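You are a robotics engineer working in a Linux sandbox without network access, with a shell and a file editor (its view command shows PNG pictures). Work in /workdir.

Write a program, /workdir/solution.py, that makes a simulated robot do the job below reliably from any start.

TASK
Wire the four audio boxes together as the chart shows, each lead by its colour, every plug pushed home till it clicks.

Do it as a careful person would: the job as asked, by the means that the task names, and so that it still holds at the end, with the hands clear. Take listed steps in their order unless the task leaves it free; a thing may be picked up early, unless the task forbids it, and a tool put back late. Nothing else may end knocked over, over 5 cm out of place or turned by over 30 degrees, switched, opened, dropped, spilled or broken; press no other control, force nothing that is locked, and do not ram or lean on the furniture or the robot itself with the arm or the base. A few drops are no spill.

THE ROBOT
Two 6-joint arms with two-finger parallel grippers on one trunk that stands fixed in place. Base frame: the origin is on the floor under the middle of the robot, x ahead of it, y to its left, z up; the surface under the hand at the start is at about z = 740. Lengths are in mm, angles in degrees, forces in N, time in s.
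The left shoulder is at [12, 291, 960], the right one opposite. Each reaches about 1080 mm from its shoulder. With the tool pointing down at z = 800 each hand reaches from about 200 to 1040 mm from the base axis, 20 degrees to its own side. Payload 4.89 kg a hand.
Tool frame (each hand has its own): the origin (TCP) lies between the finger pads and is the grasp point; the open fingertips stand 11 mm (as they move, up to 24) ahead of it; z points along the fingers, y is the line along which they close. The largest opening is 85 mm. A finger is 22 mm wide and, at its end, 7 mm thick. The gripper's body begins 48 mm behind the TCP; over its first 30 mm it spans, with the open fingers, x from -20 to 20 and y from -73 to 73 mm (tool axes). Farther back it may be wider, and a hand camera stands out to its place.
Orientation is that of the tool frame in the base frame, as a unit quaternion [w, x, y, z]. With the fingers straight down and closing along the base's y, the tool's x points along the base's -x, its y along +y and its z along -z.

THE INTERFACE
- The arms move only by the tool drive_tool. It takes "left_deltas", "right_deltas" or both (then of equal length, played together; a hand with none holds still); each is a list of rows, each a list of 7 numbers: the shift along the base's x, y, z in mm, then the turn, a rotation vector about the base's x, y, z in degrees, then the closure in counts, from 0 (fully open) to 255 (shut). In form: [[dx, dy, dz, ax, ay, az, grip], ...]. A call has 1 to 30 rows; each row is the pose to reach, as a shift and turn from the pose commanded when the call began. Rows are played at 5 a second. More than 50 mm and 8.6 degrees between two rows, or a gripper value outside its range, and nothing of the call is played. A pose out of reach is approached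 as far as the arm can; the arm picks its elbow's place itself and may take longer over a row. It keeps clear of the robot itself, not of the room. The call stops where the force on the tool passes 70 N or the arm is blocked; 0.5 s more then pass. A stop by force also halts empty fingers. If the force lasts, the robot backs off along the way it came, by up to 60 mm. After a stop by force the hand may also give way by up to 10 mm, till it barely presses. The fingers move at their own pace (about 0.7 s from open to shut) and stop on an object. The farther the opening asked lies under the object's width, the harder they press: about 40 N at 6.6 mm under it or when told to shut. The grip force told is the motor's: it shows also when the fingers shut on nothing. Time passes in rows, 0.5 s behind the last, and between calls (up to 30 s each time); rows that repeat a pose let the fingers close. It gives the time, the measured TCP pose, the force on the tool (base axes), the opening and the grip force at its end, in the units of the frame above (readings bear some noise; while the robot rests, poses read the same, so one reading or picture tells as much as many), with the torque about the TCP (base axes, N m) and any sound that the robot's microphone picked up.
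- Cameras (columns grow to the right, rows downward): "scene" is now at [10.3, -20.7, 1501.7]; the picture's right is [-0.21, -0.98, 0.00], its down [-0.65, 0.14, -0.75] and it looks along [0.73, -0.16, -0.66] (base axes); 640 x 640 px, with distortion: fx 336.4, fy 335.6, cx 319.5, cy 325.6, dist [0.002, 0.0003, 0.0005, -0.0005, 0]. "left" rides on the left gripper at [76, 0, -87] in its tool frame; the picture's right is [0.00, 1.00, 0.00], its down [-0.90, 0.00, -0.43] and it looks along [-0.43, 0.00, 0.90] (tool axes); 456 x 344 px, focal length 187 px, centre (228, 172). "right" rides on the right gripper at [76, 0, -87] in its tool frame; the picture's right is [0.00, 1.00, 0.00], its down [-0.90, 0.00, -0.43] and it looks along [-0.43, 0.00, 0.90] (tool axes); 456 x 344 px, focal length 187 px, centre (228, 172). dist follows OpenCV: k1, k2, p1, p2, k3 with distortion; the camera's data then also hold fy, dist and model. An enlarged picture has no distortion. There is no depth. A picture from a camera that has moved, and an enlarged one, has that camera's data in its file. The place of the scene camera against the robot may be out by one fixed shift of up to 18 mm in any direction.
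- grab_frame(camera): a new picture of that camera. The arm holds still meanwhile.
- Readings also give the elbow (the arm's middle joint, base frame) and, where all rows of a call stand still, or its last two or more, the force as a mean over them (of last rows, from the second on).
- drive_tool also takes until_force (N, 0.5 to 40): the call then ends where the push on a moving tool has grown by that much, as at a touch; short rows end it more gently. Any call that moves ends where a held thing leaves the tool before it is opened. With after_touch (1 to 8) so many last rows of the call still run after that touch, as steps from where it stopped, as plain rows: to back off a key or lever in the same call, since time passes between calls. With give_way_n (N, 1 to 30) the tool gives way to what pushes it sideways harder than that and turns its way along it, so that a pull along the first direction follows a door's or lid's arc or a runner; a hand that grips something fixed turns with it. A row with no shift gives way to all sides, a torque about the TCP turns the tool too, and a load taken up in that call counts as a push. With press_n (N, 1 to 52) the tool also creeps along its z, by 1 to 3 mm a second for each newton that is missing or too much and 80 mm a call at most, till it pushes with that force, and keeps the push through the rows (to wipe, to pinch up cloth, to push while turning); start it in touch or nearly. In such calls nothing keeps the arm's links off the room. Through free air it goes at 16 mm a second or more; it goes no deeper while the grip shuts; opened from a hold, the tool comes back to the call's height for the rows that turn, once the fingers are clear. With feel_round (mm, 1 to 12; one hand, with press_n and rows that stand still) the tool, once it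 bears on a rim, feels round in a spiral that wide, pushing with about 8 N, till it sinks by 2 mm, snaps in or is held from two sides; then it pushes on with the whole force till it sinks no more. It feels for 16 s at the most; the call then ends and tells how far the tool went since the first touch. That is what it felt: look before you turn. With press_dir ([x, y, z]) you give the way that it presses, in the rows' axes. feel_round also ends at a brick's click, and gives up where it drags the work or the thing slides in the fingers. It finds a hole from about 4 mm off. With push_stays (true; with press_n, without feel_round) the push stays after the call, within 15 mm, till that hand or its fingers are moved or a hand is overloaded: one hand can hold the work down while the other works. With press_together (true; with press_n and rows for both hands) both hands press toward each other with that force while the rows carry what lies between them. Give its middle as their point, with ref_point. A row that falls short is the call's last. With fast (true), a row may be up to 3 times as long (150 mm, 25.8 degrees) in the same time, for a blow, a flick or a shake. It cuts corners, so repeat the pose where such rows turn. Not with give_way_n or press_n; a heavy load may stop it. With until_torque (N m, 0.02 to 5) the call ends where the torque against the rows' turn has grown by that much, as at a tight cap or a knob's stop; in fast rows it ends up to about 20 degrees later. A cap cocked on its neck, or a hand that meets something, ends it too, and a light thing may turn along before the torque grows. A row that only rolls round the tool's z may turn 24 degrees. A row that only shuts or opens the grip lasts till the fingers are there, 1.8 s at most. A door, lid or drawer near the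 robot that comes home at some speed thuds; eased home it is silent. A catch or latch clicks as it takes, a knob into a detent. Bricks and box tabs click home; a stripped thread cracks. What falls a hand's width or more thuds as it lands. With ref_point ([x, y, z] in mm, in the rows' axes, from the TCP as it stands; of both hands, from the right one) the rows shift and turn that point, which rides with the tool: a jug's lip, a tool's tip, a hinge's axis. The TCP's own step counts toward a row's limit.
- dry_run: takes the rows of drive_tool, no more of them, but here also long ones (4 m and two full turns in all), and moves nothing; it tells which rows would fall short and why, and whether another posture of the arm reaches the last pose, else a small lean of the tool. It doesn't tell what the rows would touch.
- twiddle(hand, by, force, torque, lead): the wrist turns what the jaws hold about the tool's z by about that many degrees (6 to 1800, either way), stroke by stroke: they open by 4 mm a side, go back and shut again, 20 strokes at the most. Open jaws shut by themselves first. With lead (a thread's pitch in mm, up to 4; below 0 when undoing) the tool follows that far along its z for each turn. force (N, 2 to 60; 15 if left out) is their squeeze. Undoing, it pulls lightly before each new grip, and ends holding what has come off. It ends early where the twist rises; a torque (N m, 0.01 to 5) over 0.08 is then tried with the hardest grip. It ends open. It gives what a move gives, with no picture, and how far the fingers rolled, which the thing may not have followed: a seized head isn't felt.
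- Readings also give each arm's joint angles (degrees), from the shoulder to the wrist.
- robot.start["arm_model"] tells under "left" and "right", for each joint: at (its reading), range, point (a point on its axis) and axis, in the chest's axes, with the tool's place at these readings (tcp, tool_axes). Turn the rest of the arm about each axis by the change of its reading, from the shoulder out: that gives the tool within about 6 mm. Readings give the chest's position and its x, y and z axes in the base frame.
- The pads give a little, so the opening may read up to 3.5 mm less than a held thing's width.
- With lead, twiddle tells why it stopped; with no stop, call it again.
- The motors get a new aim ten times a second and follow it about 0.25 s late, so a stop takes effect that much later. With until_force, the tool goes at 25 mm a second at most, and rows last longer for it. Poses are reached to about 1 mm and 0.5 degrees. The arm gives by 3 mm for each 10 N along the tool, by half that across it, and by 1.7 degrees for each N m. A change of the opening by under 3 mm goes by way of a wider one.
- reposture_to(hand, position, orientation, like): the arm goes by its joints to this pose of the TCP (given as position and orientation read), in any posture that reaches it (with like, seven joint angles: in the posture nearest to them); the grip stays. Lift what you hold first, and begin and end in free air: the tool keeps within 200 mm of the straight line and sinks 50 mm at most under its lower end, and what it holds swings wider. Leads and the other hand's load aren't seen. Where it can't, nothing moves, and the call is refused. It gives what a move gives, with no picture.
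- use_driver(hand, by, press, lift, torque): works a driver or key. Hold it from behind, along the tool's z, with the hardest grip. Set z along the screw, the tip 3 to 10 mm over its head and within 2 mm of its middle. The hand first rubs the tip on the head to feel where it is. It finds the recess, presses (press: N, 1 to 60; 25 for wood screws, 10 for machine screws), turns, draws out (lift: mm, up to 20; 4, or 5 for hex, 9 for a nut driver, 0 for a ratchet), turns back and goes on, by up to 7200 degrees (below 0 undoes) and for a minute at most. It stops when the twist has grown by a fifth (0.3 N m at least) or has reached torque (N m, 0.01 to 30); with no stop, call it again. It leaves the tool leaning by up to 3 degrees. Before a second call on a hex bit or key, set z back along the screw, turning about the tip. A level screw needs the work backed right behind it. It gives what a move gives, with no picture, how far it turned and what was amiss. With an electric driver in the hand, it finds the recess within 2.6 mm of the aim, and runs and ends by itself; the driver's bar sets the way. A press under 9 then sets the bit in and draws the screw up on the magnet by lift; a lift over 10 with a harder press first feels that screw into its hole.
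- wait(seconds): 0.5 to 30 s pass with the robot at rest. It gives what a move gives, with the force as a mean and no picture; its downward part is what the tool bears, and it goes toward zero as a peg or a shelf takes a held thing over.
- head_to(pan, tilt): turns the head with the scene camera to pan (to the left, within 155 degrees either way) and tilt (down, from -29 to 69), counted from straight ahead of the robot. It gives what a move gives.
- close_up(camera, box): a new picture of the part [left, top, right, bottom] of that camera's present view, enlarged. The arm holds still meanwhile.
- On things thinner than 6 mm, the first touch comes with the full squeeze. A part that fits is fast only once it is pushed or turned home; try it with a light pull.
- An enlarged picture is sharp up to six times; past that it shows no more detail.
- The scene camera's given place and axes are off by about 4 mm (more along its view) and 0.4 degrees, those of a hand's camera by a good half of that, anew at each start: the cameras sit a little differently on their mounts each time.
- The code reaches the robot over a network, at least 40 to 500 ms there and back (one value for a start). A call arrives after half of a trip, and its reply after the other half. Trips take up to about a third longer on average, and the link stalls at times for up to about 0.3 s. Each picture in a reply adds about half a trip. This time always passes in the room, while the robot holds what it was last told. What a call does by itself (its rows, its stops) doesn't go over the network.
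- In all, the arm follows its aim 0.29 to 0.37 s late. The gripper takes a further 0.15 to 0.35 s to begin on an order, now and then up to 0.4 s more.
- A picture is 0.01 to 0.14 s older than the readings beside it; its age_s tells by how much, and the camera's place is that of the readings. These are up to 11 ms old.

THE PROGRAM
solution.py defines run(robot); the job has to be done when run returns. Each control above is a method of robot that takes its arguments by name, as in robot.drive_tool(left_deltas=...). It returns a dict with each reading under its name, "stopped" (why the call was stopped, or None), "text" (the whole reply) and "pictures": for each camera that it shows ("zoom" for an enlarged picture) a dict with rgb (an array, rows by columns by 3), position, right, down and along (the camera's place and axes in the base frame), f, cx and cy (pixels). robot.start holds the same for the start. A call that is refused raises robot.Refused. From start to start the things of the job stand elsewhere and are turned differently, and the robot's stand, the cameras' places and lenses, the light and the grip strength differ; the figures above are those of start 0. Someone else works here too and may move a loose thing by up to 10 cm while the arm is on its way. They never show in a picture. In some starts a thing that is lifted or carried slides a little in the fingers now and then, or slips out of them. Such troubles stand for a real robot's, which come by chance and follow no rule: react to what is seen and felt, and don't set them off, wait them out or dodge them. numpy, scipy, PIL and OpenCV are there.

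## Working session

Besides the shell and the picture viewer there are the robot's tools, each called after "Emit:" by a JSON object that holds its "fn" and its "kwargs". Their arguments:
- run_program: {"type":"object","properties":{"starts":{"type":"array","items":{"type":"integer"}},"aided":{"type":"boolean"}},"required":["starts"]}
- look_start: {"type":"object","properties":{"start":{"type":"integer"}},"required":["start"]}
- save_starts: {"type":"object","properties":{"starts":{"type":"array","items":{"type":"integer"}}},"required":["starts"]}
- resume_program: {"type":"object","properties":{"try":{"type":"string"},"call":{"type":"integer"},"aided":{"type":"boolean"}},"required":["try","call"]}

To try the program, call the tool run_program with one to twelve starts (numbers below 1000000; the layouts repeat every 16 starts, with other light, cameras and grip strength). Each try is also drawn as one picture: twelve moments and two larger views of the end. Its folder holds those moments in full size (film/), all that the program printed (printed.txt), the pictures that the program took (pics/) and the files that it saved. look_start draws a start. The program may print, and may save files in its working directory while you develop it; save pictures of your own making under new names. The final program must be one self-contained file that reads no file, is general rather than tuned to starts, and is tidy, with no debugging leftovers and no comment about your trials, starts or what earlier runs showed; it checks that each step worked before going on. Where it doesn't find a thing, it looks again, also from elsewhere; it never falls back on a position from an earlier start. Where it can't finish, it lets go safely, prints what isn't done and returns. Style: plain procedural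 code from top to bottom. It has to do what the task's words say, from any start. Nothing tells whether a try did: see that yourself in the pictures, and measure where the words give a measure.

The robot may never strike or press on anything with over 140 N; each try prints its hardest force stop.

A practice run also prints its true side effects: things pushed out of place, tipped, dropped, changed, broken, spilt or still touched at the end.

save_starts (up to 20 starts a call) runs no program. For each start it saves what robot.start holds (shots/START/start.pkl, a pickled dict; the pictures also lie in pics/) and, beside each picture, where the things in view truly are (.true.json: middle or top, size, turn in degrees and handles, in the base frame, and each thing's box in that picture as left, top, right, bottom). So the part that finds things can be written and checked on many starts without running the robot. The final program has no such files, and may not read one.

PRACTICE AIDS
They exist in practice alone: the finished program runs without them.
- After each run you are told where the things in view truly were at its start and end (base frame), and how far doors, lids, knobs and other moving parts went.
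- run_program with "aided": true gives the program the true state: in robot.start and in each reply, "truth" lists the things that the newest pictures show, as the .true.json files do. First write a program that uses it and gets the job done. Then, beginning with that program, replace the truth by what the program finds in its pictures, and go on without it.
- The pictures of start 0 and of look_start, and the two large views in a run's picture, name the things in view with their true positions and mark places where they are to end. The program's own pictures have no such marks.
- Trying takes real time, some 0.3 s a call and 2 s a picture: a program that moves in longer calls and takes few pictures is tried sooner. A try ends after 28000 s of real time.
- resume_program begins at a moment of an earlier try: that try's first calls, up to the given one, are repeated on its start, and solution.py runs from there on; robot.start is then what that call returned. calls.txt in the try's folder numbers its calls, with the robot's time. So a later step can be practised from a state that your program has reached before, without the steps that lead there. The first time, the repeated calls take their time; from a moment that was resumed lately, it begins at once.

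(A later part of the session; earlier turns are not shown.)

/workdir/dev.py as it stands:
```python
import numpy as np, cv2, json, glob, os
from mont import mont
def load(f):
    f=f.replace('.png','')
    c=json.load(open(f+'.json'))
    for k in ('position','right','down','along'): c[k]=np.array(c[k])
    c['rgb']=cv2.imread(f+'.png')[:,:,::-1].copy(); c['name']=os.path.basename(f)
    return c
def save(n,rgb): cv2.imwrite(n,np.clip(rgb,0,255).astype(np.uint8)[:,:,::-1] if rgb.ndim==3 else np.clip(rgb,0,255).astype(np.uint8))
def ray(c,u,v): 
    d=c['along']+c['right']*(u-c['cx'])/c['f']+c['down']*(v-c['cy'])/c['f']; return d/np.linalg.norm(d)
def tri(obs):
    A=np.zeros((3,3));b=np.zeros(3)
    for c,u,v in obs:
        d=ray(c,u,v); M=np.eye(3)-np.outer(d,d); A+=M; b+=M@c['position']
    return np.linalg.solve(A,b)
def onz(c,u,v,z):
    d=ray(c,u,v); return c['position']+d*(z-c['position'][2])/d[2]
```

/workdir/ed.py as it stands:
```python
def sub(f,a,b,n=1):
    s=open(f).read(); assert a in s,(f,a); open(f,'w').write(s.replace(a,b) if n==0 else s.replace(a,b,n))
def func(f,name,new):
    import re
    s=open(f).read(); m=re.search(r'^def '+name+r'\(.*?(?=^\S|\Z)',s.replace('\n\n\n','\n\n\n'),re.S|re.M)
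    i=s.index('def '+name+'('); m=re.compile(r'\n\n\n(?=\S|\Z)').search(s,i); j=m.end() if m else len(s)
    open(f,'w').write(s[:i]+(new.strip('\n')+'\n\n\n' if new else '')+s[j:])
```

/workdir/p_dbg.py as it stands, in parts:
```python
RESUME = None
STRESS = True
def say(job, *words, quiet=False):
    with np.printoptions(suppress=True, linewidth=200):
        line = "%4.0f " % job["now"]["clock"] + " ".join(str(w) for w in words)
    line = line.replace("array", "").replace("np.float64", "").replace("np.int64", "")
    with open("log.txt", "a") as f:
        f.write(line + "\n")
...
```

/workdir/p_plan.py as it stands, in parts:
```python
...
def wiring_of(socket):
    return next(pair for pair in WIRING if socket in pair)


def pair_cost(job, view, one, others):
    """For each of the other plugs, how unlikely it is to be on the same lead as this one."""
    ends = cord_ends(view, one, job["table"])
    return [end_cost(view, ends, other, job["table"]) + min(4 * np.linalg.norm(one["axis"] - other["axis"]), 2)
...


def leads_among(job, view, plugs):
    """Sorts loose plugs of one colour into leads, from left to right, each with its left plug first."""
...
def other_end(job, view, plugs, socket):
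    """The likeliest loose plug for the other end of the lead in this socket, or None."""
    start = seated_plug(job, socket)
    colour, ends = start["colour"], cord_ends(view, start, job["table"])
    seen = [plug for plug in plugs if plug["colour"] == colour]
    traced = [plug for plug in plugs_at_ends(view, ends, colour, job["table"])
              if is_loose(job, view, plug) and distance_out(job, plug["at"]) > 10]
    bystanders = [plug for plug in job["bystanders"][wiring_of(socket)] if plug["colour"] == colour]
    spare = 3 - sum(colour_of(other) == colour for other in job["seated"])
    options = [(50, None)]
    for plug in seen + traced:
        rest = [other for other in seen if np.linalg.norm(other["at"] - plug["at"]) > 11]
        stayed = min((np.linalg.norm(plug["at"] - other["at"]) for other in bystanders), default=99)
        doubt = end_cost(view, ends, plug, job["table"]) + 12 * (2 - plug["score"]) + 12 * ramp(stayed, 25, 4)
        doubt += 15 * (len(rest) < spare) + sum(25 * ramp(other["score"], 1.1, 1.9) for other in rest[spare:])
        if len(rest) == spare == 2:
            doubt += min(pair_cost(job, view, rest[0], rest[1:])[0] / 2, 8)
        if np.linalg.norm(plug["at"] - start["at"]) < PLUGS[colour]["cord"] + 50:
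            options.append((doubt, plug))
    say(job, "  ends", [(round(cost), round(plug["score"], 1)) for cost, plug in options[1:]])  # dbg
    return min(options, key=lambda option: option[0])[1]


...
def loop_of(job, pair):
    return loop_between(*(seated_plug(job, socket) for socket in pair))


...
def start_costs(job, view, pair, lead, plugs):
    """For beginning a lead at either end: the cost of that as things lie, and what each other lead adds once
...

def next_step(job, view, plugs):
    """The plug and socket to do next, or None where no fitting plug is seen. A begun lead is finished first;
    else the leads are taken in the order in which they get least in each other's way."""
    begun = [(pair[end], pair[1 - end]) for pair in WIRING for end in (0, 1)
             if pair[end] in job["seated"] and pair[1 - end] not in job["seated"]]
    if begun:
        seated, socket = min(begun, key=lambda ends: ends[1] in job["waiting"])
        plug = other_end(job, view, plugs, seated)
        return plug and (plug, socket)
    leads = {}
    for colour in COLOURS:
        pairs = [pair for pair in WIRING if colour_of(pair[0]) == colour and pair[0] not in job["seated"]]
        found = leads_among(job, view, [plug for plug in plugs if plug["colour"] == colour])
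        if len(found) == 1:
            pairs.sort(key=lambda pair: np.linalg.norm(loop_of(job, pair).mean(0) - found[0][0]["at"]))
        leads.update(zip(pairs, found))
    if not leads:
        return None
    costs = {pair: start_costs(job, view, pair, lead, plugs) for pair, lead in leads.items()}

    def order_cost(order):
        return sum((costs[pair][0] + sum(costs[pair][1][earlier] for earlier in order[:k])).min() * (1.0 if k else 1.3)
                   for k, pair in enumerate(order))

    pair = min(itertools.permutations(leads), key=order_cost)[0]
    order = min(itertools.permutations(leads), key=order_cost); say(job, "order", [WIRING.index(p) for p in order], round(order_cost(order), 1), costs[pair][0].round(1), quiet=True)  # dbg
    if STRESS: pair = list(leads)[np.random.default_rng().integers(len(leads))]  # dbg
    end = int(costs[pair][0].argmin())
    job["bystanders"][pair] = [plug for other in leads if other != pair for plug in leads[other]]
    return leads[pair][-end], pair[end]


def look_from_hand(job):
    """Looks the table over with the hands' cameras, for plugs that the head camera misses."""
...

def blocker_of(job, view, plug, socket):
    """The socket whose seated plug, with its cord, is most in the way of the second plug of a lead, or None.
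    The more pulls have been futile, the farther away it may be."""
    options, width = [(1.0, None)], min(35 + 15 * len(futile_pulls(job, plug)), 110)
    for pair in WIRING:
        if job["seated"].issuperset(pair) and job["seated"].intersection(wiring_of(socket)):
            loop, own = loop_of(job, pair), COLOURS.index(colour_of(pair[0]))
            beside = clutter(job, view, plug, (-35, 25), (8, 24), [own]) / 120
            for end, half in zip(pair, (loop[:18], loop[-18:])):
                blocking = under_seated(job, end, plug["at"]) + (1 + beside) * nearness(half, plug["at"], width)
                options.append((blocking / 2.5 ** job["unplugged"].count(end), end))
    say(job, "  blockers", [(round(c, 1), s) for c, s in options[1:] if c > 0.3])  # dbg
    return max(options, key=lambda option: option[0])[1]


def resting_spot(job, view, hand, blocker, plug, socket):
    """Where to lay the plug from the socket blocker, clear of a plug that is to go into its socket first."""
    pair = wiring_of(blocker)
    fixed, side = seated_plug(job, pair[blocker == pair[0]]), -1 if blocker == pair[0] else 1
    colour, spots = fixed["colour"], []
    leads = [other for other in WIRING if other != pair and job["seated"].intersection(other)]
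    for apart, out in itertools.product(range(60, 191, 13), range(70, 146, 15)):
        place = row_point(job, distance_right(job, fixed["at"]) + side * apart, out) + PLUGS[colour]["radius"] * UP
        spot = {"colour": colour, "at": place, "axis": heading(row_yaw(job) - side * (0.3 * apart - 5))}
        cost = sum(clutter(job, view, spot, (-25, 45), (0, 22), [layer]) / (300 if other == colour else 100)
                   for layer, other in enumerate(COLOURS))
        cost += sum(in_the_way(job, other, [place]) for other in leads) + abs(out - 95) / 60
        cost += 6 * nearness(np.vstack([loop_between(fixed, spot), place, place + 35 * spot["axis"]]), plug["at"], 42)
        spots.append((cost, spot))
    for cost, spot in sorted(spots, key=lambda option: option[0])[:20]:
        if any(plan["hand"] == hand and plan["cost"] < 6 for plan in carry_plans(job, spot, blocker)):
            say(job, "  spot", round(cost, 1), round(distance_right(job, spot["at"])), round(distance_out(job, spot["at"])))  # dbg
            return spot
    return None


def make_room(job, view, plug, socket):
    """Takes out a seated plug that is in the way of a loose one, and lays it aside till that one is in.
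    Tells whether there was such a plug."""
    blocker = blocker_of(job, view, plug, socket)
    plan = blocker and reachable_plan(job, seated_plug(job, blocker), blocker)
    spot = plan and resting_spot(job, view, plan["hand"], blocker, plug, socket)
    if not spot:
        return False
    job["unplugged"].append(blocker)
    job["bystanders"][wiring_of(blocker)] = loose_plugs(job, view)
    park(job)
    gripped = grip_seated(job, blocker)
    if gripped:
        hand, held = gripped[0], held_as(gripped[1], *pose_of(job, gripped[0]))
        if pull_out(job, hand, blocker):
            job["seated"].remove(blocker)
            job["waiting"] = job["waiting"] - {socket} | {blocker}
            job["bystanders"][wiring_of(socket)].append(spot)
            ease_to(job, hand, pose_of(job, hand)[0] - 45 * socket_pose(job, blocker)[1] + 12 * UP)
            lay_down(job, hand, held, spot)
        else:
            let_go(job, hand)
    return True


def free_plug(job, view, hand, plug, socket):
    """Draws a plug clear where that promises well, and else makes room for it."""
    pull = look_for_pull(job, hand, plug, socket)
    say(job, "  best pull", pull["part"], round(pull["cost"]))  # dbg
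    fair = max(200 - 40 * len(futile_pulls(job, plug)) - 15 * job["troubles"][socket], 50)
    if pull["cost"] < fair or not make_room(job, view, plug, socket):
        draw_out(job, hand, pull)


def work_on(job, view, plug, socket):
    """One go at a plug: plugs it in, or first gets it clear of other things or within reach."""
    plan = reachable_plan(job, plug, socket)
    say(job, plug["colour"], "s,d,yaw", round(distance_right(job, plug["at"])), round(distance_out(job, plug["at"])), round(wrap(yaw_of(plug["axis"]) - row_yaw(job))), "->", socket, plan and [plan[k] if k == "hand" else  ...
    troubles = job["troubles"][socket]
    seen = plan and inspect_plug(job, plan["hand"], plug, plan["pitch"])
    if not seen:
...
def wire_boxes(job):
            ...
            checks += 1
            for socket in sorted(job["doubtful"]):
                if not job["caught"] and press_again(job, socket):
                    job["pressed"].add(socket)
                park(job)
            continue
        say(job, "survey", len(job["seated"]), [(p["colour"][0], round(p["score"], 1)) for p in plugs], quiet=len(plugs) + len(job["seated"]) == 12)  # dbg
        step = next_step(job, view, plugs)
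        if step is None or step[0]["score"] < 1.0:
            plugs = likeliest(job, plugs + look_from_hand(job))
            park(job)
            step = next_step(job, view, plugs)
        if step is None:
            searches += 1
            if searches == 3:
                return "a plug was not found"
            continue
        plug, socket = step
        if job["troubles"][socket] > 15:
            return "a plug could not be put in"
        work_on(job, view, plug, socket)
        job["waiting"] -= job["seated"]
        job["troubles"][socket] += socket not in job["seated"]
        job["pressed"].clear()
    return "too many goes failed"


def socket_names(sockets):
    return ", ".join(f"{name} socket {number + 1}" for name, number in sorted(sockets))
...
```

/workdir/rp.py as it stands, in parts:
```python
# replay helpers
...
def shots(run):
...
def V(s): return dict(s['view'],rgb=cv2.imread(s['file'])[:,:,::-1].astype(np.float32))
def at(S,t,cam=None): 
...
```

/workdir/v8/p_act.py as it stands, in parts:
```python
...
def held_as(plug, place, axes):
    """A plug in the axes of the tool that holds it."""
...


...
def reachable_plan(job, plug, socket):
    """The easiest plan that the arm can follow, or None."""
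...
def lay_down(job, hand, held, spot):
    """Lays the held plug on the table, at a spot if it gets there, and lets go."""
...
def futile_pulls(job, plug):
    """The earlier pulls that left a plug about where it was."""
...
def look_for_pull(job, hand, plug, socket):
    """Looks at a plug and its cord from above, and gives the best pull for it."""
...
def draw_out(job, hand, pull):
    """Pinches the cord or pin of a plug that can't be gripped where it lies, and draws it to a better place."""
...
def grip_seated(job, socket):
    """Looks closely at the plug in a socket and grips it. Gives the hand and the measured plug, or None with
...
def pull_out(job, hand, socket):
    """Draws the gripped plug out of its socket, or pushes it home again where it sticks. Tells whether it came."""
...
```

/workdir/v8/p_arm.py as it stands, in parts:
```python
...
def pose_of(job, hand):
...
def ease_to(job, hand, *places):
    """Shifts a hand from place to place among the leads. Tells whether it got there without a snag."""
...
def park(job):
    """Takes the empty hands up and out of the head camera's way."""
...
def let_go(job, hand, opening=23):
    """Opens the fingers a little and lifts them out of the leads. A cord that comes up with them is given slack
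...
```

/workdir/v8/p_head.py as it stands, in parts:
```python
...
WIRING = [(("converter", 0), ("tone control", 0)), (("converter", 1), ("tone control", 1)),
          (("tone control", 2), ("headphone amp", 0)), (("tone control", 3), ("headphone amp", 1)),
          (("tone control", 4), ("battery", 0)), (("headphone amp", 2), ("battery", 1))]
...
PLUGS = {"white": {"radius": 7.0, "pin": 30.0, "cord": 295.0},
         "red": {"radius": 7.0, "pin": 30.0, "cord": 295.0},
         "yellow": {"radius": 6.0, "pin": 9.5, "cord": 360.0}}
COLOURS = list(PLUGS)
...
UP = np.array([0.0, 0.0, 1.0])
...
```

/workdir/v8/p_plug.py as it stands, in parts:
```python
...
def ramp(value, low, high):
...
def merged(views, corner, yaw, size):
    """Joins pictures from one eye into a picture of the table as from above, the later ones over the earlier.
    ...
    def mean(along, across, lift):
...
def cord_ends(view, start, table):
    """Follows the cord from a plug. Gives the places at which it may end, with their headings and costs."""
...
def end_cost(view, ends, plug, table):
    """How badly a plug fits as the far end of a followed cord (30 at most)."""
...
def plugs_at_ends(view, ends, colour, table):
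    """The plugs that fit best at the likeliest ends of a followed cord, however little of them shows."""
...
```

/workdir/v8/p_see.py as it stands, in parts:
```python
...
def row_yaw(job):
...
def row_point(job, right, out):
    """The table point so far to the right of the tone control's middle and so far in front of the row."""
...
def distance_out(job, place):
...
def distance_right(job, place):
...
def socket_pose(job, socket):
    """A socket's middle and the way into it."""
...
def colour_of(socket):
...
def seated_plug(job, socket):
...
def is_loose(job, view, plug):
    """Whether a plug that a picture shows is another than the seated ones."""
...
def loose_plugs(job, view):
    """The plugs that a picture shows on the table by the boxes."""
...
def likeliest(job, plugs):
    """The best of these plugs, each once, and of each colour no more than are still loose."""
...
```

View /workdir/v/a.png

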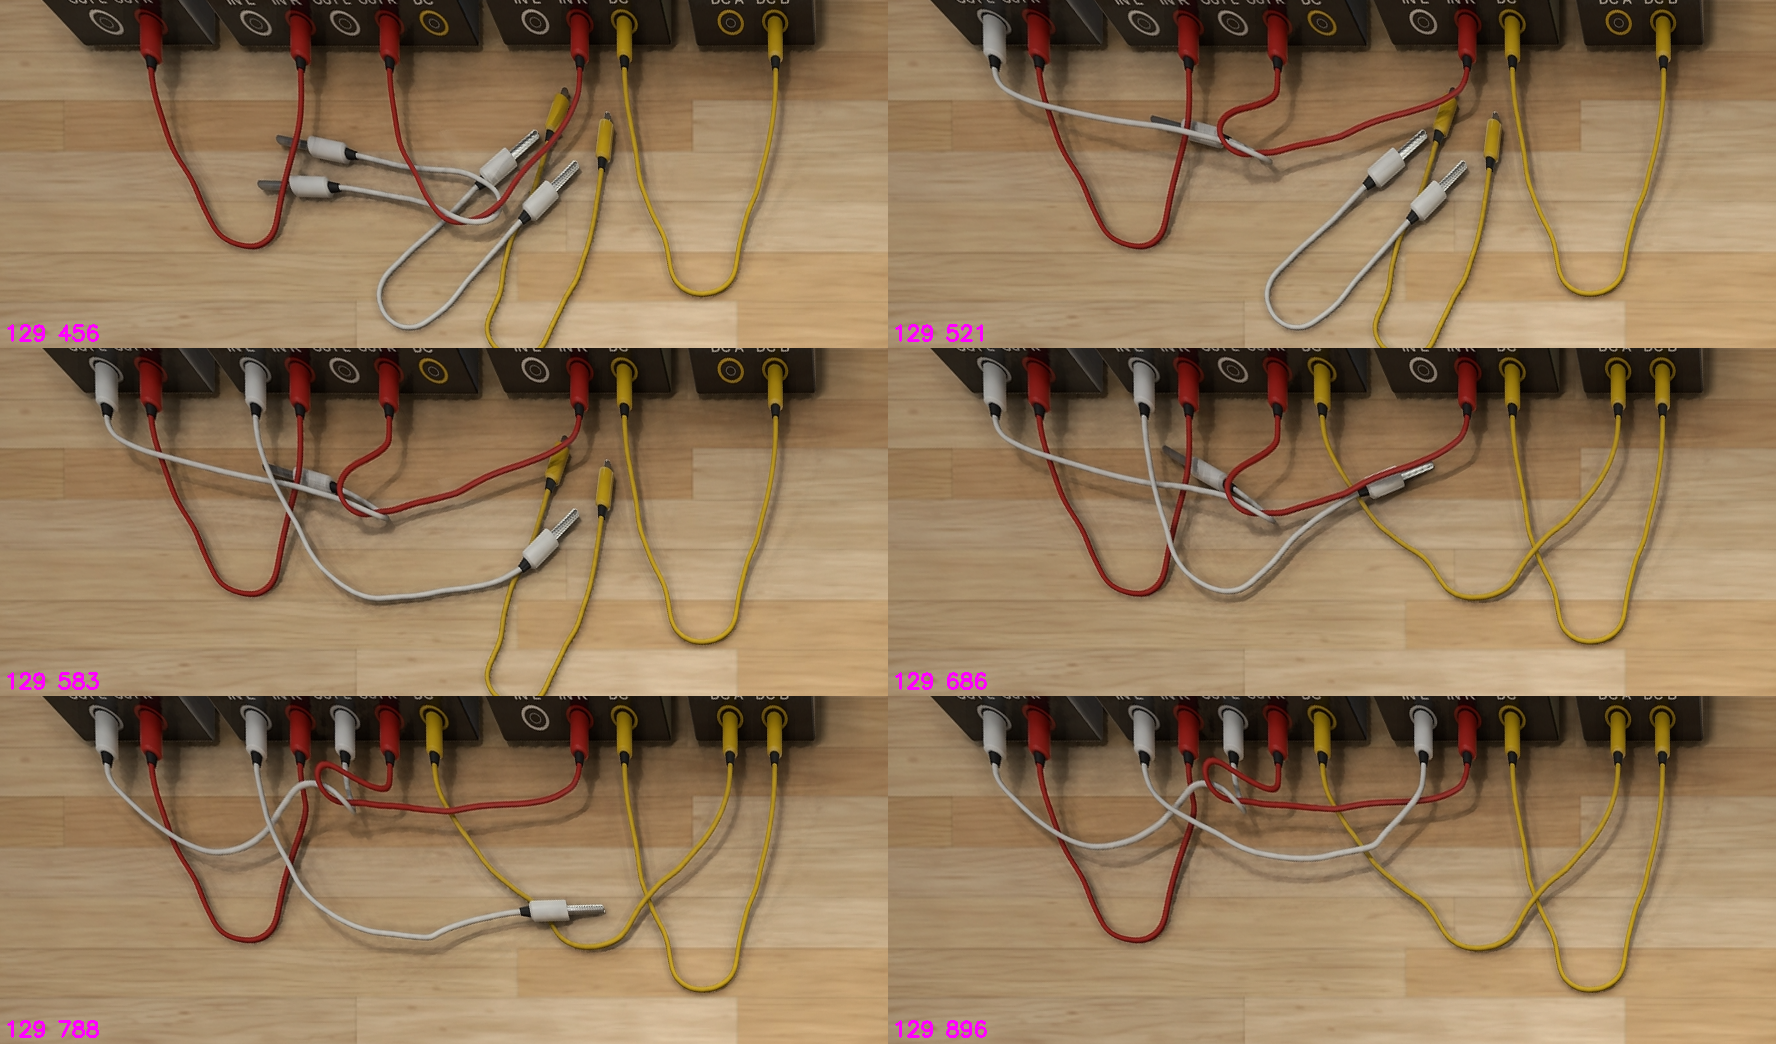

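```bash
cd /workdir && cat > t33.py <<'E'
import re,glob,numpy as np
rows=[]
for f in sorted(glob.glob('runs/0[23]*_start*/log.txt')):
    if f<'runs/024': continue
    L=open(f).read().split('\n')
    for i,l in enumerate(L):
        if '  ends [' in l:
            o=[(int(a),float(b)) for a,b in re.findall(r'\((\d+), (-?[\d.]+)\)',l)]
            if o: rows.append((min(o),f[5:-8],l[:110]))
c=np.array([r[0][0] for r in rows]); print(len(c),np.histogram(c,[0,5,10,15,20,25,30,35,40,50,99]))
for r in sorted(rows)[-22:]: print(r[1],r[2])
E
python t33.py
cat > t34.py <<'E'
# pairing costs of seated leads in last survey
from rp import *
for run in sorted(sum((glob.glob('runs/'+p+'_start*') for p in sys.argv[1:]),[])):
    S=shots(run[5:]); S=[s for s in S if s['cam']=='scene' and len(s['job']['seated'])==12]
    if not S: continue
    L=at(S,S[-1]['t'],'scene')[:4]; job=dict(L[-1]['job'])
    view=merged([V(s) for s in L], row_point(job, -400, -60), row_yaw(job), (970, 430)); out=run[5:]
    for c in COLOURS:
        so=[s for p in WIRING for s in p if colour_of(s)==c]; pl=[seated_plug(job,s) for s in so]
        E=[cord_ends(view,p,job['table']) for p in pl]
        C=np.array([[end_cost(view,e,q,job['table']) for q in pl] for e in E]); C=(C+C.T)/2
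        out+=' | %s '%c[0]+' '.join('%2.0f+%2.0f'%(C[0,a],C[b,d]) for a,b,d in((1,2,3),(2,1,3),(3,1,2)))
    print(out,flush=True)
E
time python t34.py 031 032
```

```text
561 (array([295, 182,  65,  13,   1,   2,   2,   1,   0,   0]), array([ 0,  5, 10, 15, 20, 25, 30, 35, 40, 50, 99]))
031_start113 1451   ends [(14, 1.6), (36, 0.8), (40, 0.4), (38, 0.9)]
029_start106  659   ends [(50, 2.0), (14, 1.7), (14, 1.7), (42, 0.3), (41, 0.6)]
032_start129  788   ends [(14, 2.0), (50, 0.4), (50, 0.4)]
028_start99  357   ends [(49, 2.0), (49, 2.0), (16, 1.3), (15, 1.3), (26, 0.6), (23, 0.9)]
031_start113 1602   ends [(15, 1.4), (29, 1.0), (29, 1.1), (31, 0.6)]
031_start113 1936   ends [(15, 1.4), (31, 0.3)]
031_start113 1632   ends [(15, 1.5), (32, 0.8), (35, 0.5), (33, 1.0)]
031_start113 2125   ends [(15, 1.5)]
029_start101 1021   ends [(15, 2.0)]
032_start129  835   ends [(15, 2.0), (50, 0.4), (50, 0.5)]
029_start99  686   ends [(32, 1.4), (16, 1.2), (29, 0.7), (29, 0.8)]
028_start107  702   ends [(33, 1.3), (16, 1.3), (25, 0.7), (27, 0.6)]
029_start96 1063   ends [(16, 1.3), (25, 0.6), (28, 0.4), (28, 0.4)]
029_start96  974   ends [(16, 1.4), (30, 0.6), (32, 0.4)]
029_start101 1143   ends [(17, 1.9), (16, 1.9), (51, 0.8), (55, 0.2)]
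029_start98  957   ends [(17, 1.4), (18, 1.4), (38, 0.2), (33, 0.8)]
029_start101 1098   ends [(24, 1.9)]
028_start107  500   ends [(51, 1.9), (51, 1.9), (25, 1.5), (33, 0.8), (36, 0.6)]
028_start99  877   ends [(32, 1.5), (28, 1.1), (34, 0.3), (34, 0.5)]
027_start80 1100   ends [(30, 2.0), (32, 1.8), (41, 1.0), (43, 0.8)]
027_start80  935   ends [(38, 2.0), (31, 2.0), (39, 1.9), (61, 0.4), (61, 0.4), (61, 0.6)]
032_start129  521   ends [(39, 2.0), (41, 0.0), (41, 0.0), (42, 0.0)]
031_start108 | w  7+ 5 26+26 30+30 | r  7+ 5 26+26 30+30 | y  9+10  5+13 22+19
031_start109 | w  4+10 25+28 30+30 | r  4+ 5 25+26 30+30 | y  3+ 8 18+22 21+21
031_start110 | w  3+ 7 25+27 30+30 | r  3+ 4 25+25 30+30 | y  7+ 7  4+10 21+20
031_start111 | w  8+ 9 26+26 30+30 | r  7+ 8 26+26 30+30 | y  8+10  1+17 22+21
031_start112 | w  8+ 4 26+25 30+30 | r  7+ 6 26+26 30+30 | y  7+ 8  5+10 22+19
031_start114 | w  5+12 25+29 30+30 | r  6+ 4 25+25 30+30 | y  8+ 9  6+11 22+18
031_start115 | w  4+ 7 25+27 30+30 | r  7+ 5 25+26 30+30 | y  7+10  3+18 22+22
031_start116 | w  8+ 2 26+25 30+30 | r  7+ 4 26+25 30+30 | y  8+ 8  3+14 22+21
031_start117 | w  8+ 5 26+25 30+30 | r  6+ 3 26+25 30+30 | y  9+ 9  4+14 22+19
031_start118 | w  5+ 9 25+28 30+30 | r  6+ 5 25+26 30+30 | y  7+ 7  4+11 21+18
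031_start119 | w  2+ 6 25+26 30+30 | r  6+ 4 25+25 30+30 | y  9+10  2+19 22+19
032_start113 | w  2+ 3 25+26 30+30 | r  5+ 5 25+26 30+30 | y  8+ 8  3+15 22+19
032_start120 | w  3+23 25+30 30+30 | r  5+12 25+28 30+30 | y 21+ 8 30+28 27+21
032_start121 | w  8+ 2 26+25 30+30 | r  7+ 6 26+26 30+30 | y  8+ 8  3+13 22+19
032_start122 | w  7+ 5 26+26 30+30 | r  6+ 5 26+26 30+30 | y  9+ 9  8+10 22+11
032_start123 | w  6+ 5 24+24 30+30 | r  3+ 4  9+ 2 30+30 | y  9+ 8  4+13 22+20
032_start124 | w  7+ 5 25+26 30+30 | r  9+ 7 27+26 30+30 | y  9+ 9  5+13 22+19
032_start125 | w  5+ 4 26+25 30+30 | r  8+ 3 27+25 30+30 | y  8+ 8  2+16 21+18
032_start127 | w 11+ 6 27+26 30+26 | r  6+ 7 26+26 30+30 | y 13+11  8+16 24+19
032_start128 | w  3+ 2 25+25 30+30 | r  6+ 6 25+26 30+30 | y  9+ 9  7+10 22+18
032_start129 | w 12+ 9 10+ 1 30+30 | r  8+13 25+ 6 30+30 | y  9+ 9  4+15 23+19
032_start131 | w  9+ 9 27+27 30+30 | r  8+ 3 26+25 30+30 | y  3+10  4+16 21+20
032_start133 | w  5+ 4 26+25 30+30 | r  7+ 8 27+27 30+30 | y  9+ 9  5+14 22+18
real	3m12.531s
user	2m57.469s
sys	0m6.426s
```

```bash
cd /workdir && cat > x.py <<'E'
from ed import *
func('p_plan.py','other_end','''def other_end(job, view, plugs, socket):
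    """The likeliest loose plug for the other end of the lead in this socket, or None where that end seems hidden.
    The plugs that are left over have to fit the other lead of the colour."""
    start = seated_plug(job, socket)
    colour, ends = start["colour"], cord_ends(view, start, job["table"])
    seen = [plug for plug in plugs if plug["colour"] == colour]
    traced = [plug for plug in plugs_at_ends(view, ends, colour, job["table"])
              if is_loose(job, view, plug) and distance_out(job, plug["at"]) > 10]
    bystanders = [plug for plug in job["bystanders"][wiring_of(socket)] if plug["colour"] == colour]
    others = [seated_plug(job, other) for other in job["seated"] - {socket} if colour_of(other) == colour]

    def left_over_doubt(rest):
        lead = others + rest
        link = 0 if len(others) == 2 else 20 if len(lead) < 2 else min(pair_cost(job, view, lead[0], lead[1:2])[0], 20)
        return link + sum(25 * ramp(plug["score"], 1.1, 1.9) for plug in lead[2:])

    options = [(50 if len(others) == 2 else 25 + left_over_doubt(seen), None)]
    for plug in seen + traced:
        stayed = min((np.linalg.norm(plug["at"] - other["at"]) for other in bystanders), default=99)
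        doubt = end_cost(view, ends, plug, job["table"]) + 12 * (2 - plug["score"]) + 12 * ramp(stayed, 25, 4)
        doubt += left_over_doubt([other for other in seen if np.linalg.norm(other["at"] - plug["at"]) > 11])
        if np.linalg.norm(plug["at"] - start["at"]) < PLUGS[colour]["cord"] + 50:
            options.append((doubt, plug))
    say(job, "  ends", [(round(cost), round(plug["score"], 1) if plug else -1) for cost, plug in options])  # dbg
    return min(options, key=lambda option: option[0])[1]
''')
E
python x.py
cat > t35.py <<'E'
# replay other_end and pairing check on logged surveys
from rp import *
import re
LINES=[]
def say(job,*w,quiet=False): LINES.append(' '.join(map(str,w)).replace('np.float64','').replace('np.int64',''))
import rp; rp.say=say
out=open(sys.argv[1],'w')
for run in sorted(sum((glob.glob('runs/'+p) for p in sys.argv[2:]),[])):
    S=shots(run[5:]); S=[s for s in S if s['cam']=='scene' and 'scene' in s['job']['mounts']]; done=set()
    for t in sorted({s['t'] for s in S}):
        L=at(S,t,'scene')[:4]
        if len(L)<4: continue
        job=dict(L[-1]['job']); view=None
        for c in COLOURS:
            so=[s for p in WIRING for s in p if colour_of(s)==c and s in job['seated']]
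            if not(len(so)==1 or len(so)==3 and 0 or len(so)==2 and (c not in done or so[1] not in wiring_of(so[0]))): continue
            if view is None: view=merged([V(s) for s in L], row_point(job, -400, -60), row_yaw(job), (970, 430)); plugs=loose_plugs(job,view)
            if len(so)==2 and so[1] in wiring_of(so[0]):
                done.add(c); pl=[seated_plug(job,s) for s in so]+[p for p in plugs if p['colour']==c]
                if len(pl)<4: print(run[5:],round(t),'chk',c,'few',file=out); continue
                E=[cord_ends(view,p,job['table']) for p in pl]
                C=np.array([[end_cost(view,e,q,job['table']) for q in pl] for e in E]); C=(C+C.T)/2
                print(run[5:],round(t),'chk',c,' '.join('%.0f %.0f'%(C[0,a],C[b,d]) for a,b,d in((1,2,3),(2,1,3),(3,1,2))),file=out,flush=True)
            else:
                if not isinstance(job['bystanders'],dict): job['bystanders']={p:job['bystanders'] for p in WIRING}
                for s in so:
                    p=other_end(job,view,plugs,s); print(run[5:],round(t),'end',c,len(so),p and (round(distance_right(job,p['at'])),round(distance_out(job,p['at']))),LINES[-1],file=out,flush=True)
E
(OMP_NUM_THREADS=1 python t35.py x.txt '032_*' '030_*' & OMP_NUM_THREADS=1 python t35.py y.txt '031_*' '029_*' ; wait); wc -l x.txt y.txt
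```

```text
Still running in the background as job /tmp/bash_jobs.1000/fe3a25274322 (pid 9830).
```

```bash
cd /workdir && cat /tmp/bash_jobs.1000/fe3a25274322/stderr | tail -5; cat > t36.py <<'E'
import re,numpy as np
L=(open('x.txt').read()+open('y.txt').read()).strip().split('\n')
ch=[];en=[]
for l in L:
    w=l.split()
    if w[2]=='chk':
        if w[4]=='few': print(l); continue
        v=list(map(int,w[4:])); ch.append((v[0]+v[1]-min(v[2]+v[3],v[4]+v[5]),l))
    else:
        o=[(int(a),float(b)) for a,b in re.findall(r'\((\d+), (-?[\d.]+)\)',l.split('ends')[1])]
        en.append((min(o[1:]+[(99,0)])[0]-o[0][0],l))
print(len(ch),np.percentile([c[0] for c in ch],[0,25,50,75,90]))
for c in sorted(ch)[-10:]: print(c)
print(len(en),np.percentile([c[0] for c in en],[0,25,50,75,90]))
for c in sorted(en)[-12:]: print(c)
E
python t36.py
```

```text
126 [-57.  -54.  -48.  -42.  -35.5]
(-33, '032_start127 296 chk yellow 9 2 27 23 30 14')
(-32, '031_start116 157 chk yellow 8 2 22 26 18 24')
(-32, '032_start125 162 chk yellow 6 2 23 27 18 22')
(-29, '031_start110 271 chk yellow 6 2 27 10 26 21')
(-24, '031_start108 614 chk yellow 8 2 23 30 7 27')
(-24, '032_start124 401 chk yellow 8 2 25 30 8 26')
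(-17, '031_start109 465 chk yellow 2 2 10 12 8 13')
(-13, '030_start107 418 chk yellow 5 2 21 22 2 18')
(-7, '029_start107 400 chk yellow 7 2 2 14 21 19')
(17, '032_start129 583 chk white 22 20 25 30 24 1')
187 [-68.  -63.  -55.  -48.  -39.6]
(-30, '030_start103 456 end red 1 (-10, 33)   ends [(41, -1), (11, 1.6), (11, 1.5), (36, 0.6), (36, 0.7)]')
(-30, '030_start99 374 end white 1 (173, 37)   ends [(43, -1), (61, 2.0), (61, 2.0), (13, 1.6), (13, 1.6), (37, 0.8), (43, 0.4)]')
(-30, '032_start120 274 end white 1 (148, 70)   ends [(41, -1), (61, 2.0), (61, 2.0), (11, 1.6), (11, 1.6), (36, 0.7), (38, 0.6)]')
(-29, '029_start106 614 end red 1 (-12, 34)   ends [(41, -1), (62, 2.0), (13, 1.5), (12, 1.5), (36, 0.7), (35, 0.7)]')
(-27, '031_start114 327 end white 1 (170, 49)   ends [(40, -1), (61, 2.0), (61, 2.0), (13, 1.5), (13, 1.5), (18, 1.0), (35, 0.6)]')
(-27, '032_start127 475 end white 1 (-151, 70)   ends [(43, -1), (62, 2.0), (64, 1.8), (16, 1.5), (16, 1.5), (37, 0.6), (26, 0.8)]')
(-27, '032_start133 729 end white 1 (-63, 41)   ends [(41, -1), (63, 2.0), (63, 1.9), (30, 1.5), (14, 1.4), (31, 1.0), (37, 0.5)]')
(-26, '030_start103 518 end red 1 (-12, 32)   ends [(38, -1), (12, 1.5), (12, 1.5), (31, 0.8), (33, 0.6)]')
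(-26, '031_start119 520 end red 1 (-10, 33)   ends [(38, -1), (12, 1.5), (12, 1.5), (32, 0.8), (34, 0.6)]')
(-24, '030_start98 394 end white 1 (169, 59)   ends [(37, -1), (61, 2.0), (61, 2.0), (13, 1.4), (13, 1.4), (30, 0.7), (32, 0.6)]')
(-19, '031_start115 368 end white 1 (175, 46)   ends [(33, -1), (61, 2.0), (61, 2.0), (14, 1.3), (15, 1.3), (27, 0.7), (28, 0.7)]')
(5, '032_start129 521 end white 1 None   ends [(38, -1), (51, 2.0), (43, 0.0), (44, 0.0), (45, 0.0)]')
```

```bash
cd /workdir && cat > x.py <<'E'
from ed import *
func('p_plan.py','next_step','''def begun_leads(job):
    """For each lead that has one plug in, the filled socket and the empty one."""
    return [(pair[end], pair[1 - end]) for pair in WIRING for end in (0, 1)
            if pair[end] in job["seated"] and pair[1 - end] not in job["seated"]]


def next_end(job, view, plugs, begun):
    """The plug and socket that finish one of these begun leads, or None where no such plug is seen."""
    for filled, empty in begun:
        plug = other_end(job, view, plugs, filled)
        if plug:
            return plug, empty
    return None


def next_lead(job, view, plugs):
    """The plug and socket with which to begin a new lead, or None where none is seen.
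    The leads are taken in the order in which they get least in each other's way."""
    leads = {}
    for colour in COLOURS:
        pairs = [pair for pair in WIRING if colour_of(pair[0]) == colour and job["seated"].isdisjoint(pair)]
        found = leads_among(job, view, [plug for plug in plugs if plug["colour"] == colour])
        if any(colour_of(filled) == colour for filled, _ in begun_leads(job)):
            found = [lead for lead in found if len(lead) == 2 and pair_cost(job, view, lead[0], lead[1:])[0] < 15]
        if len(found) == 1:
            pairs.sort(key=lambda pair: np.linalg.norm(loop_of(job, pair).mean(0) - found[0][0]["at"]))
        leads.update(zip(pairs, found))
    if not leads:
        return None
    costs = {pair: start_costs(job, view, pair, lead, plugs) for pair, lead in leads.items()}

    def order_cost(order):
        return sum((costs[pair][0] + sum(costs[pair][1][earlier] for earlier in order[:k])).min() * (1.0 if k else 1.3)
                   for k, pair in enumerate(order))

    pair = min(itertools.permutations(leads), key=order_cost)[0]
    order = min(itertools.permutations(leads), key=order_cost); say(job, "order", [WIRING.index(p) for p in order], round(order_cost(order), 1), costs[pair][0].round(1), quiet=True)  # dbg
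    if STRESS: pair = list(leads)[np.random.default_rng().integers(len(leads))]  # dbg
    end = int(costs[pair][0].argmin())
    job["bystanders"][pair] = [plug for other in leads if other != pair for plug in leads[other]]
    return leads[pair][-end], pair[end]
''')
sub('p_plan.py','''def blocker_of(''','''def next_step(job, view, plugs):
    """The plug and socket to do next, or None. A begun lead is finished first, and a plug that was laid aside
    comes after the one that it made room for. A plug that can't be found even from close by is left for later."""
    begun = begun_leads(job)
    first = [ends for ends in begun if ends[1] not in job["waiting"]] or begun
    step = next_end(job, view, plugs, first) if begun else next_lead(job, view, plugs)
    if step and step[0]["score"] >= 1.0:
        return step
    plugs = likeliest(job, plugs + look_from_hand(job))
    park(job)
    return next_end(job, view, plugs, first + [ends for ends in begun if ends not in first]) \\
        or next_lead(job, view, plugs)


def mixed_up(job, view, plugs, socket):
    """Checks the finished lead of an empty socket's colour, before the last lead of that colour is begun.
    Gives one of its sockets where each of their cords runs to a loose plug instead of to the other, else None."""
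    colour = colour_of(socket)
    pair = next(pair for pair in WIRING if colour_of(pair[0]) == colour and socket not in pair)
    four = [seated_plug(job, end) for end in pair] + [plug for plug in plugs if plug["colour"] == colour]
    if not job["seated"].issuperset(pair) or len(four) < 4:
        return None
    costs = np.array([[end_cost(view, ends, plug, job["table"]) for plug in four]
                      for ends in (cord_ends(view, plug, job["table"]) for plug in four)])
    costs = (costs + costs.T) / 2
    say(job, "  pairing", round(costs[0, 1] + costs[2, 3] - min(costs[0, 2] + costs[1, 3], costs[0, 3] + costs[1, 2])))  # dbg
    if costs[0, 1] + costs[2, 3] < min(costs[0, 2] + costs[1, 3], costs[0, 3] + costs[1, 2]) + 8:
        return None
    return min(pair[::-1], key=job["unplugged"].count)


def blocker_of(''')
sub('p_plan.py','''def resting_spot(job, view, hand, blocker, plug, socket):
    """Where to lay the plug from the socket blocker, clear of a plug that is to go into its socket first."""''',
'''def resting_spot(job, view, hand, blocker, plug):
    """Where to lay the plug from the socket blocker, clear of a loose plug that is to be gripped first."""''')
func('p_plan.py','make_room','''def take_out(job, view, socket, plug):
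    """Takes the plug out of a socket and lays it aside, clear of a loose plug. Gives the spot, or None."""
    plan = reachable_plan(job, seated_plug(job, socket), socket)
    spot = plan and resting_spot(job, view, plan["hand"], socket, plug)
    job["unplugged"].append(socket)
    if not spot:
        return None
    park(job)
    gripped = grip_seated(job, socket)
    if not gripped:
        return None
    hand, held = gripped[0], held_as(gripped[1], *pose_of(job, gripped[0]))
    if not pull_out(job, hand, socket):
        let_go(job, hand)
        return None
    job["seated"].remove(socket)
    ease_to(job, hand, pose_of(job, hand)[0] - 45 * socket_pose(job, socket)[1] + 12 * UP)
    lay_down(job, hand, held, spot)
    return spot
''')
func('p_plan.py','free_plug','''def free_plug(job, view, hand, plug, socket):
    """Draws a plug clear where that promises well, and else takes out a seated plug that is in its way."""
    pull = look_for_pull(job, hand, plug, socket)
    say(job, "  best pull", pull["part"], round(pull["cost"]))  # dbg
    fair = max(200 - 40 * len(futile_pulls(job, plug)) - 15 * job["troubles"][socket], 50)
    blocker = pull["cost"] > fair and blocker_of(job, view, plug, socket)
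    if not blocker:
        draw_out(job, hand, pull)
        return
    job["bystanders"][wiring_of(blocker)] = loose_plugs(job, view)
    spot = take_out(job, view, blocker, plug)
    if spot:
        job["waiting"] = job["waiting"] - {socket} | {blocker}
        job["bystanders"][wiring_of(socket)].append(spot)
''')
sub('p_plan.py','''        if step is None or step[0]["score"] < 1.0:
            plugs = likeliest(job, plugs + look_from_hand(job))
            park(job)
            step = next_step(job, view, plugs)
''','')
sub('p_plan.py','''            return "a plug could not be put in"
''','''            return "a plug could not be put in"
        wrong = mixed_up(job, view, plugs, socket)
        if wrong:
            if job["unplugged"].count(wrong) == 3:
                return "two leads of one colour are mixed up"
            take_out(job, view, wrong, plug)
            job["bystanders"][wiring_of(wrong)] = []
            continue
''')
E
python x.py && ./build.sh && sed -n '/^def wire_boxes/,/^def socket_names/p' p_plan.py; grep -n "close_up\|drive" runs/032_start129/calls.txt | awk '$2>515 && $2<590' | cut -c1-60 | head -40; cat mkres.py
```

```text
def wire_boxes(job):
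    """Does the job as far as it can, and gives the reason where it has to stop early."""
    searches = checks = 0
    for _ in range(70):
        view, plugs = survey(job)
        if job["caught"]:
            return "a hand is caught in a lead"
        if len(job["seated"]) == 2 * len(WIRING):
            if not job["doubtful"] or checks == 4:
                return None
            checks += 1
            for socket in sorted(job["doubtful"]):
                if not job["caught"] and press_again(job, socket):
                    job["pressed"].add(socket)
                park(job)
            continue
        say(job, "survey", len(job["seated"]), [(p["colour"][0], round(p["score"], 1)) for p in plugs], quiet=len(plugs) + len(job["seated"]) == 12)  # dbg
        step = next_step(job, view, plugs)
        if step is None:
            searches += 1
            if searches == 3:
                return "a plug was not found"
            continue
        plug, socket = step
        if job["troubles"][socket] > 15:
            return "a plug could not be put in"
        wrong = mixed_up(job, view, plugs, socket)
        if wrong:
            if job["unplugged"].count(wrong) == 3:
                return "two leads of one colour are mixed up"
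            take_out(job, view, wrong, plug)
            job["bystanders"][wiring_of(wrong)] = []
            continue
        work_on(job, view, plug, socket)
        job["waiting"] -= job["seated"]
        job["troubles"][socket] += socket not in job["seated"]
        job["pressed"].clear()
    return "too many goes failed"


def socket_names(sockets):
289:289 517.1 s drive_tool
290:290 521.0 s drive_tool
291:291 521.0 s close_up
292:292 521.1 s close_up
293:293 521.2 s close_up
294:294 521.4 s close_up
296:296 531.1 s drive_tool
297:297 531.1 s close_up
298:298 533.5 s drive_tool
299:299 535.5 s drive_tool
300:300 537.2 s drive_tool
301:301 539.1 s drive_tool
302:302 539.9 s drive_tool
303:303 542.3 s drive_tool
304:304 546.0 s drive_tool
305:305 556.2 s drive_tool
306:306 556.2 s close_up
307:307 556.4 s close_up
308:308 557.9 s drive_tool
309:309 559.9 s drive_tool
310:310 562.4 s drive_tool
311:311 563.5 s drive_tool
312:312 564.5 s drive_tool
313:313 565.6 s drive_tool
314:314 566.6 s drive_tool
315:315 567.9 s drive_tool
316:316 568.8 s drive_tool
317:317 570.8 s drive_tool
319:319 579.1 s drive_tool
320:320 582.6 s drive_tool
321:321 582.7 s close_up
322:322 582.8 s close_up
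323:323 582.9 s close_up
324:324 583.0 s close_up
# mkres.py 'code' run:t ... : solution.py that resumes with the state noted at the survey at time t
import base64,subprocess,json
from rp import *
code=sys.argv[1]; cases=[]
st=pickle.load(open('shots/0/start.pkl','rb'))
for a in sys.argv[2:]:
    run,t=a.split(':'); t=float(t); d=glob.glob('runs/*'+run)[-1]
    S=shots(run); s=[x for x in S if x['t']<=t+0.6][-1]; job=dict(s['job']); job.pop('now')
    line=[l for l in open(d+'/calls.txt') if ('drive' in l or 'wait' in l) and float(l.split()[1])<=s['t']+0.06][-1]; print(run,line.strip())
    job.setdefault('pulls',[]); job.update(doubtful=set(),caught=set(),clicked=False,fumbled=False,lenses={})
    for hand in PARKED:
        x=[y for y in S if y['cam']==hand][0]
        p,ax=pose_in(x['job']['now'],hand); v=x['view']
        j=json.load(open(d+f'/pics/000_{hand}.json'))
        job['lenses'][hand]=dict(p=(v['p']-p)@ax,R=ax.T@v['R'],f=j['f'],fy=j.get('fy',j['f']),cx=j['cx'],cy=j['cy'],dist=j.get('dist'),rgb=(344,456,3))
    cases.append((s['t'],job,{'arm_model':st['arm_model'],'chest position':s['job']['now']['chest position']},code))
subprocess.run('./build.sh')
src=open('solution.py').read().replace('RESUME = None','RESUME = '+repr(base64.b64encode(pickle.dumps(cases))))
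open('solution.py','w').write(src)
```

```bash
cd /workdir && sed -i 's/STRESS = True/STRESS = False/' p_dbg.py && sed -i 's/job.update(doubtful=set(),/job.update(pressed=set(),doubtful=set(),/' mkres.py && python mkres.py 'print(wire_boxes(job)); park(job)' 032_start129:521 032_start129:583
```

```text
032_start129 290 521.0 s drive_tool
032_start129 320 582.6 s drive_tool
```

Emit:
{"fn": "resume_program", "kwargs": {"try": "032_start129", "call": 290}}

```text
start 129: the program ran to its end; ended at 1156 s after 304 calls; force stops 0; side effects: none; picture: runs/033_start129/film.png
truly, at the start (base frame, mm): white signal lead middle [690.0, -83.0, 744.0]; white jack plug middle [797.0, -72.0, 746.0], turned -95.0 degrees; white jack plug middle [792.0, -116.0, 746.0], turned -98.0 degrees; red signal lead middle [821.0, 75.0, 743.0]; red jack plug middle [911.0, 14.0, 746.0], turned -136.0 degrees; red jack plug middle [879.0, -16.0, 746.0], turned -136.0 degrees; white signal lead middle [569.0, -120.0, 744.0]; white jack plug middle [646.0, -191.0, 746.0], turned -144.0 degrees; white jack plug middle [618.0, -216.0, 746.0], turned -144.0 degrees; red signal lead middle [653.0, -58.0, 745.0]; red jack plug middle [729.0, -137.0, 747.0], turned -144.0 degrees; red jack plug middle [690.0, -157.0, 747.0], turned -149.0 degrees; yellow power lead middle [441.0, -316.0, 742.0]; yellow power plug middle [546.0, -366.0, 746.0], turned -126.0 degrees; yellow power plug middle [520.0, -402.0, 746.0], turned -126.0 degrees; yellow power lead middle [583.0, -191.0, 742.0]
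truly, at the end (base frame, mm): white signal lead middle [808.0, -131.0, 760.0]; white jack plug middle [906.0, -79.0, 766.0], turned -121.0 degrees; white jack plug middle [848.0, -159.0, 766.0], turned -133.0 degrees; red signal lead middle [777.0, -81.0, 753.0]; red jack plug middle [888.0, -111.0, 766.0], turned -122.0 degrees; red jack plug middle [822.0, -185.0, 766.0], turned -135.0 degrees; white signal lead middle [671.0, -212.0, 760.0]; white jack plug middle [797.0, -210.0, 766.0], turned -135.0 degrees; white jack plug middle [688.0, -319.0, 766.0], turned -135.0 degrees; red signal lead middle [698.0, -220.0, 758.0]; red jack plug middle [771.0, -235.0, 766.0], turned -135.0 degrees; red jack plug middle [663.0, -344.0, 766.0], turned -136.0 degrees; yellow power lead middle [509.0, -327.0, 752.0]; yellow power plug middle [630.0, -363.0, 766.0], turned -135.0 degrees; yellow power plug middle [544.0, -449.0, 766.0], turned -135.0 degrees; yellow power lead middle [607.0, -259.0, 755.0]
 11.2
 841   held [0.3 0.1 1.4] [-0. -1. -1.] 1.0 1
 850   home True [ 1.6 -0.1  0.6] 13
 863 survey 9 [('w', 2.0), ('w', 2.0), ('y', 1.7)]
 863 yellow s,d,yaw 146 49 -8 -> ('tone control', 4) ['right', 22, 0, 547, 7]
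 874   look [-2.2  1.9  0.3] z 6.3 dyaw -1 tilt 2 sc 1.86 fit 0.94
 874   blocked False 238 22
 876   best pull pin 220
 876   blockers [((0.8), ('headphone amp', 1))]
 888    stop: row 6 (right hand): the force on the tool changed by as much as was asked; the  {'until_force': 3.5}
 888   draw pin 0 220 29 teth 0 to 160 87 short 0.6 w 5.5
 891    pull [2.2, 1.2, 0.2]
 902 survey 9 [('w', 2.0), ('w', 2.0), ('y', 1.8)]
 902 yellow s,d,yaw 152 84 3 -> ('tone control', 4) ['right', 22, 0, 548, 7]
 913   look [ 0.3 -0.9 -0.4] z 5.6 dyaw -2 tilt 3 sc 2.02 fit 0.9
 922   grip [0, 0, 22, 0] True w 11.5
 936   held [-0.1 -0.   0.5] [-0. -0. -0.] 1.0 1
 944   home True [-0.2  0.3  0.2] 9
 958 survey 10 [('w', 2.0), ('w', 1.9)]
 958   pairing -48
 958 white s,d,yaw 115 94 -25 -> ('tone control', 2) ['right', 22, 0, 615, 7]
 971   look [-0.6 -0.7  0.8] z 7.8 dyaw 0 tilt -2 sc 2.02 fit 0.7
 971   blocked False 75 37
 974   best pull cord 33
 987   draw cord 0 33 63 teth 0 to 143 86 short -0.0 w 3.0
1000 survey 10 [('w', 2.0), ('w', 2.0)]
1000   pairing -47
1000 white s,d,yaw 180 122 -25 -> ('headphone amp', 0) ['right', 22, 0, 473, 7]
1014   look [-1.   1.  -0.2] z 6.8 dyaw -1 tilt 2 sc 2.05 fit 0.96
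1022   grip [0, 0, 24, 0] True w 12.7
1031   held [ 0.2  0.2 -0.2] [ 1. -1.  1.] 1.0 1
1042   home True [0.3 0.2 0.5] 10
1056 survey 11 [('w', 1.8)]
1056 white s,d,yaw 128 42 -8 -> ('tone control', 2) ['right', 35, 0, 599, 0]
1068   look [-1.3  0.9 -0.1] z 6.9 dyaw -2 tilt -2 sc 1.85 fit 0.72
1068   blocked False 119 3
1070   best pull cord 169
1084   draw cord 0 169 98 teth 0 to 123 36 short 0.4 w 2.5
1097 survey 11 [('w', 1.8)]
1097 white s,d,yaw 135 31 -43 -> ('tone control', 2) ['right', 35, 0, 598, 0]
1108   look [-0.7  1.2 -0.7] z 6.3 dyaw -2 tilt 1 sc 1.85 fit 1.0
1116   grip [0, 0, 24, 0] True w 12.9
1131   held [ 0.4 -0.   0.2] [-0. -1. -0.] 1.0 1
1141   home True [-0.2 -0.1  0.4] 13
1156    gap tone 2 0.2 1.7 1.0
1156    gap tone 4 1.2 1.7 1.0
1156    gap tone 1 0.3 1.6 0.8
1156    gap tone 0 0.4 1.7 0.9
1156    gap tone 3 0.4 1.6 0.8
1156    gap head 0 0.2 1.8 1.0
1156    gap head 2 0.4 1.7 1.0
1156    gap head 1 0.5 1.6 0.8
1156    gap conv 0 1.9 1.9 1.0
1156    gap conv 1 0.5 1.6 0.8
1156    gap batt 0 0.5 1.5 1.0
1156    gap batt 1 0.3 1.5 1.0
```

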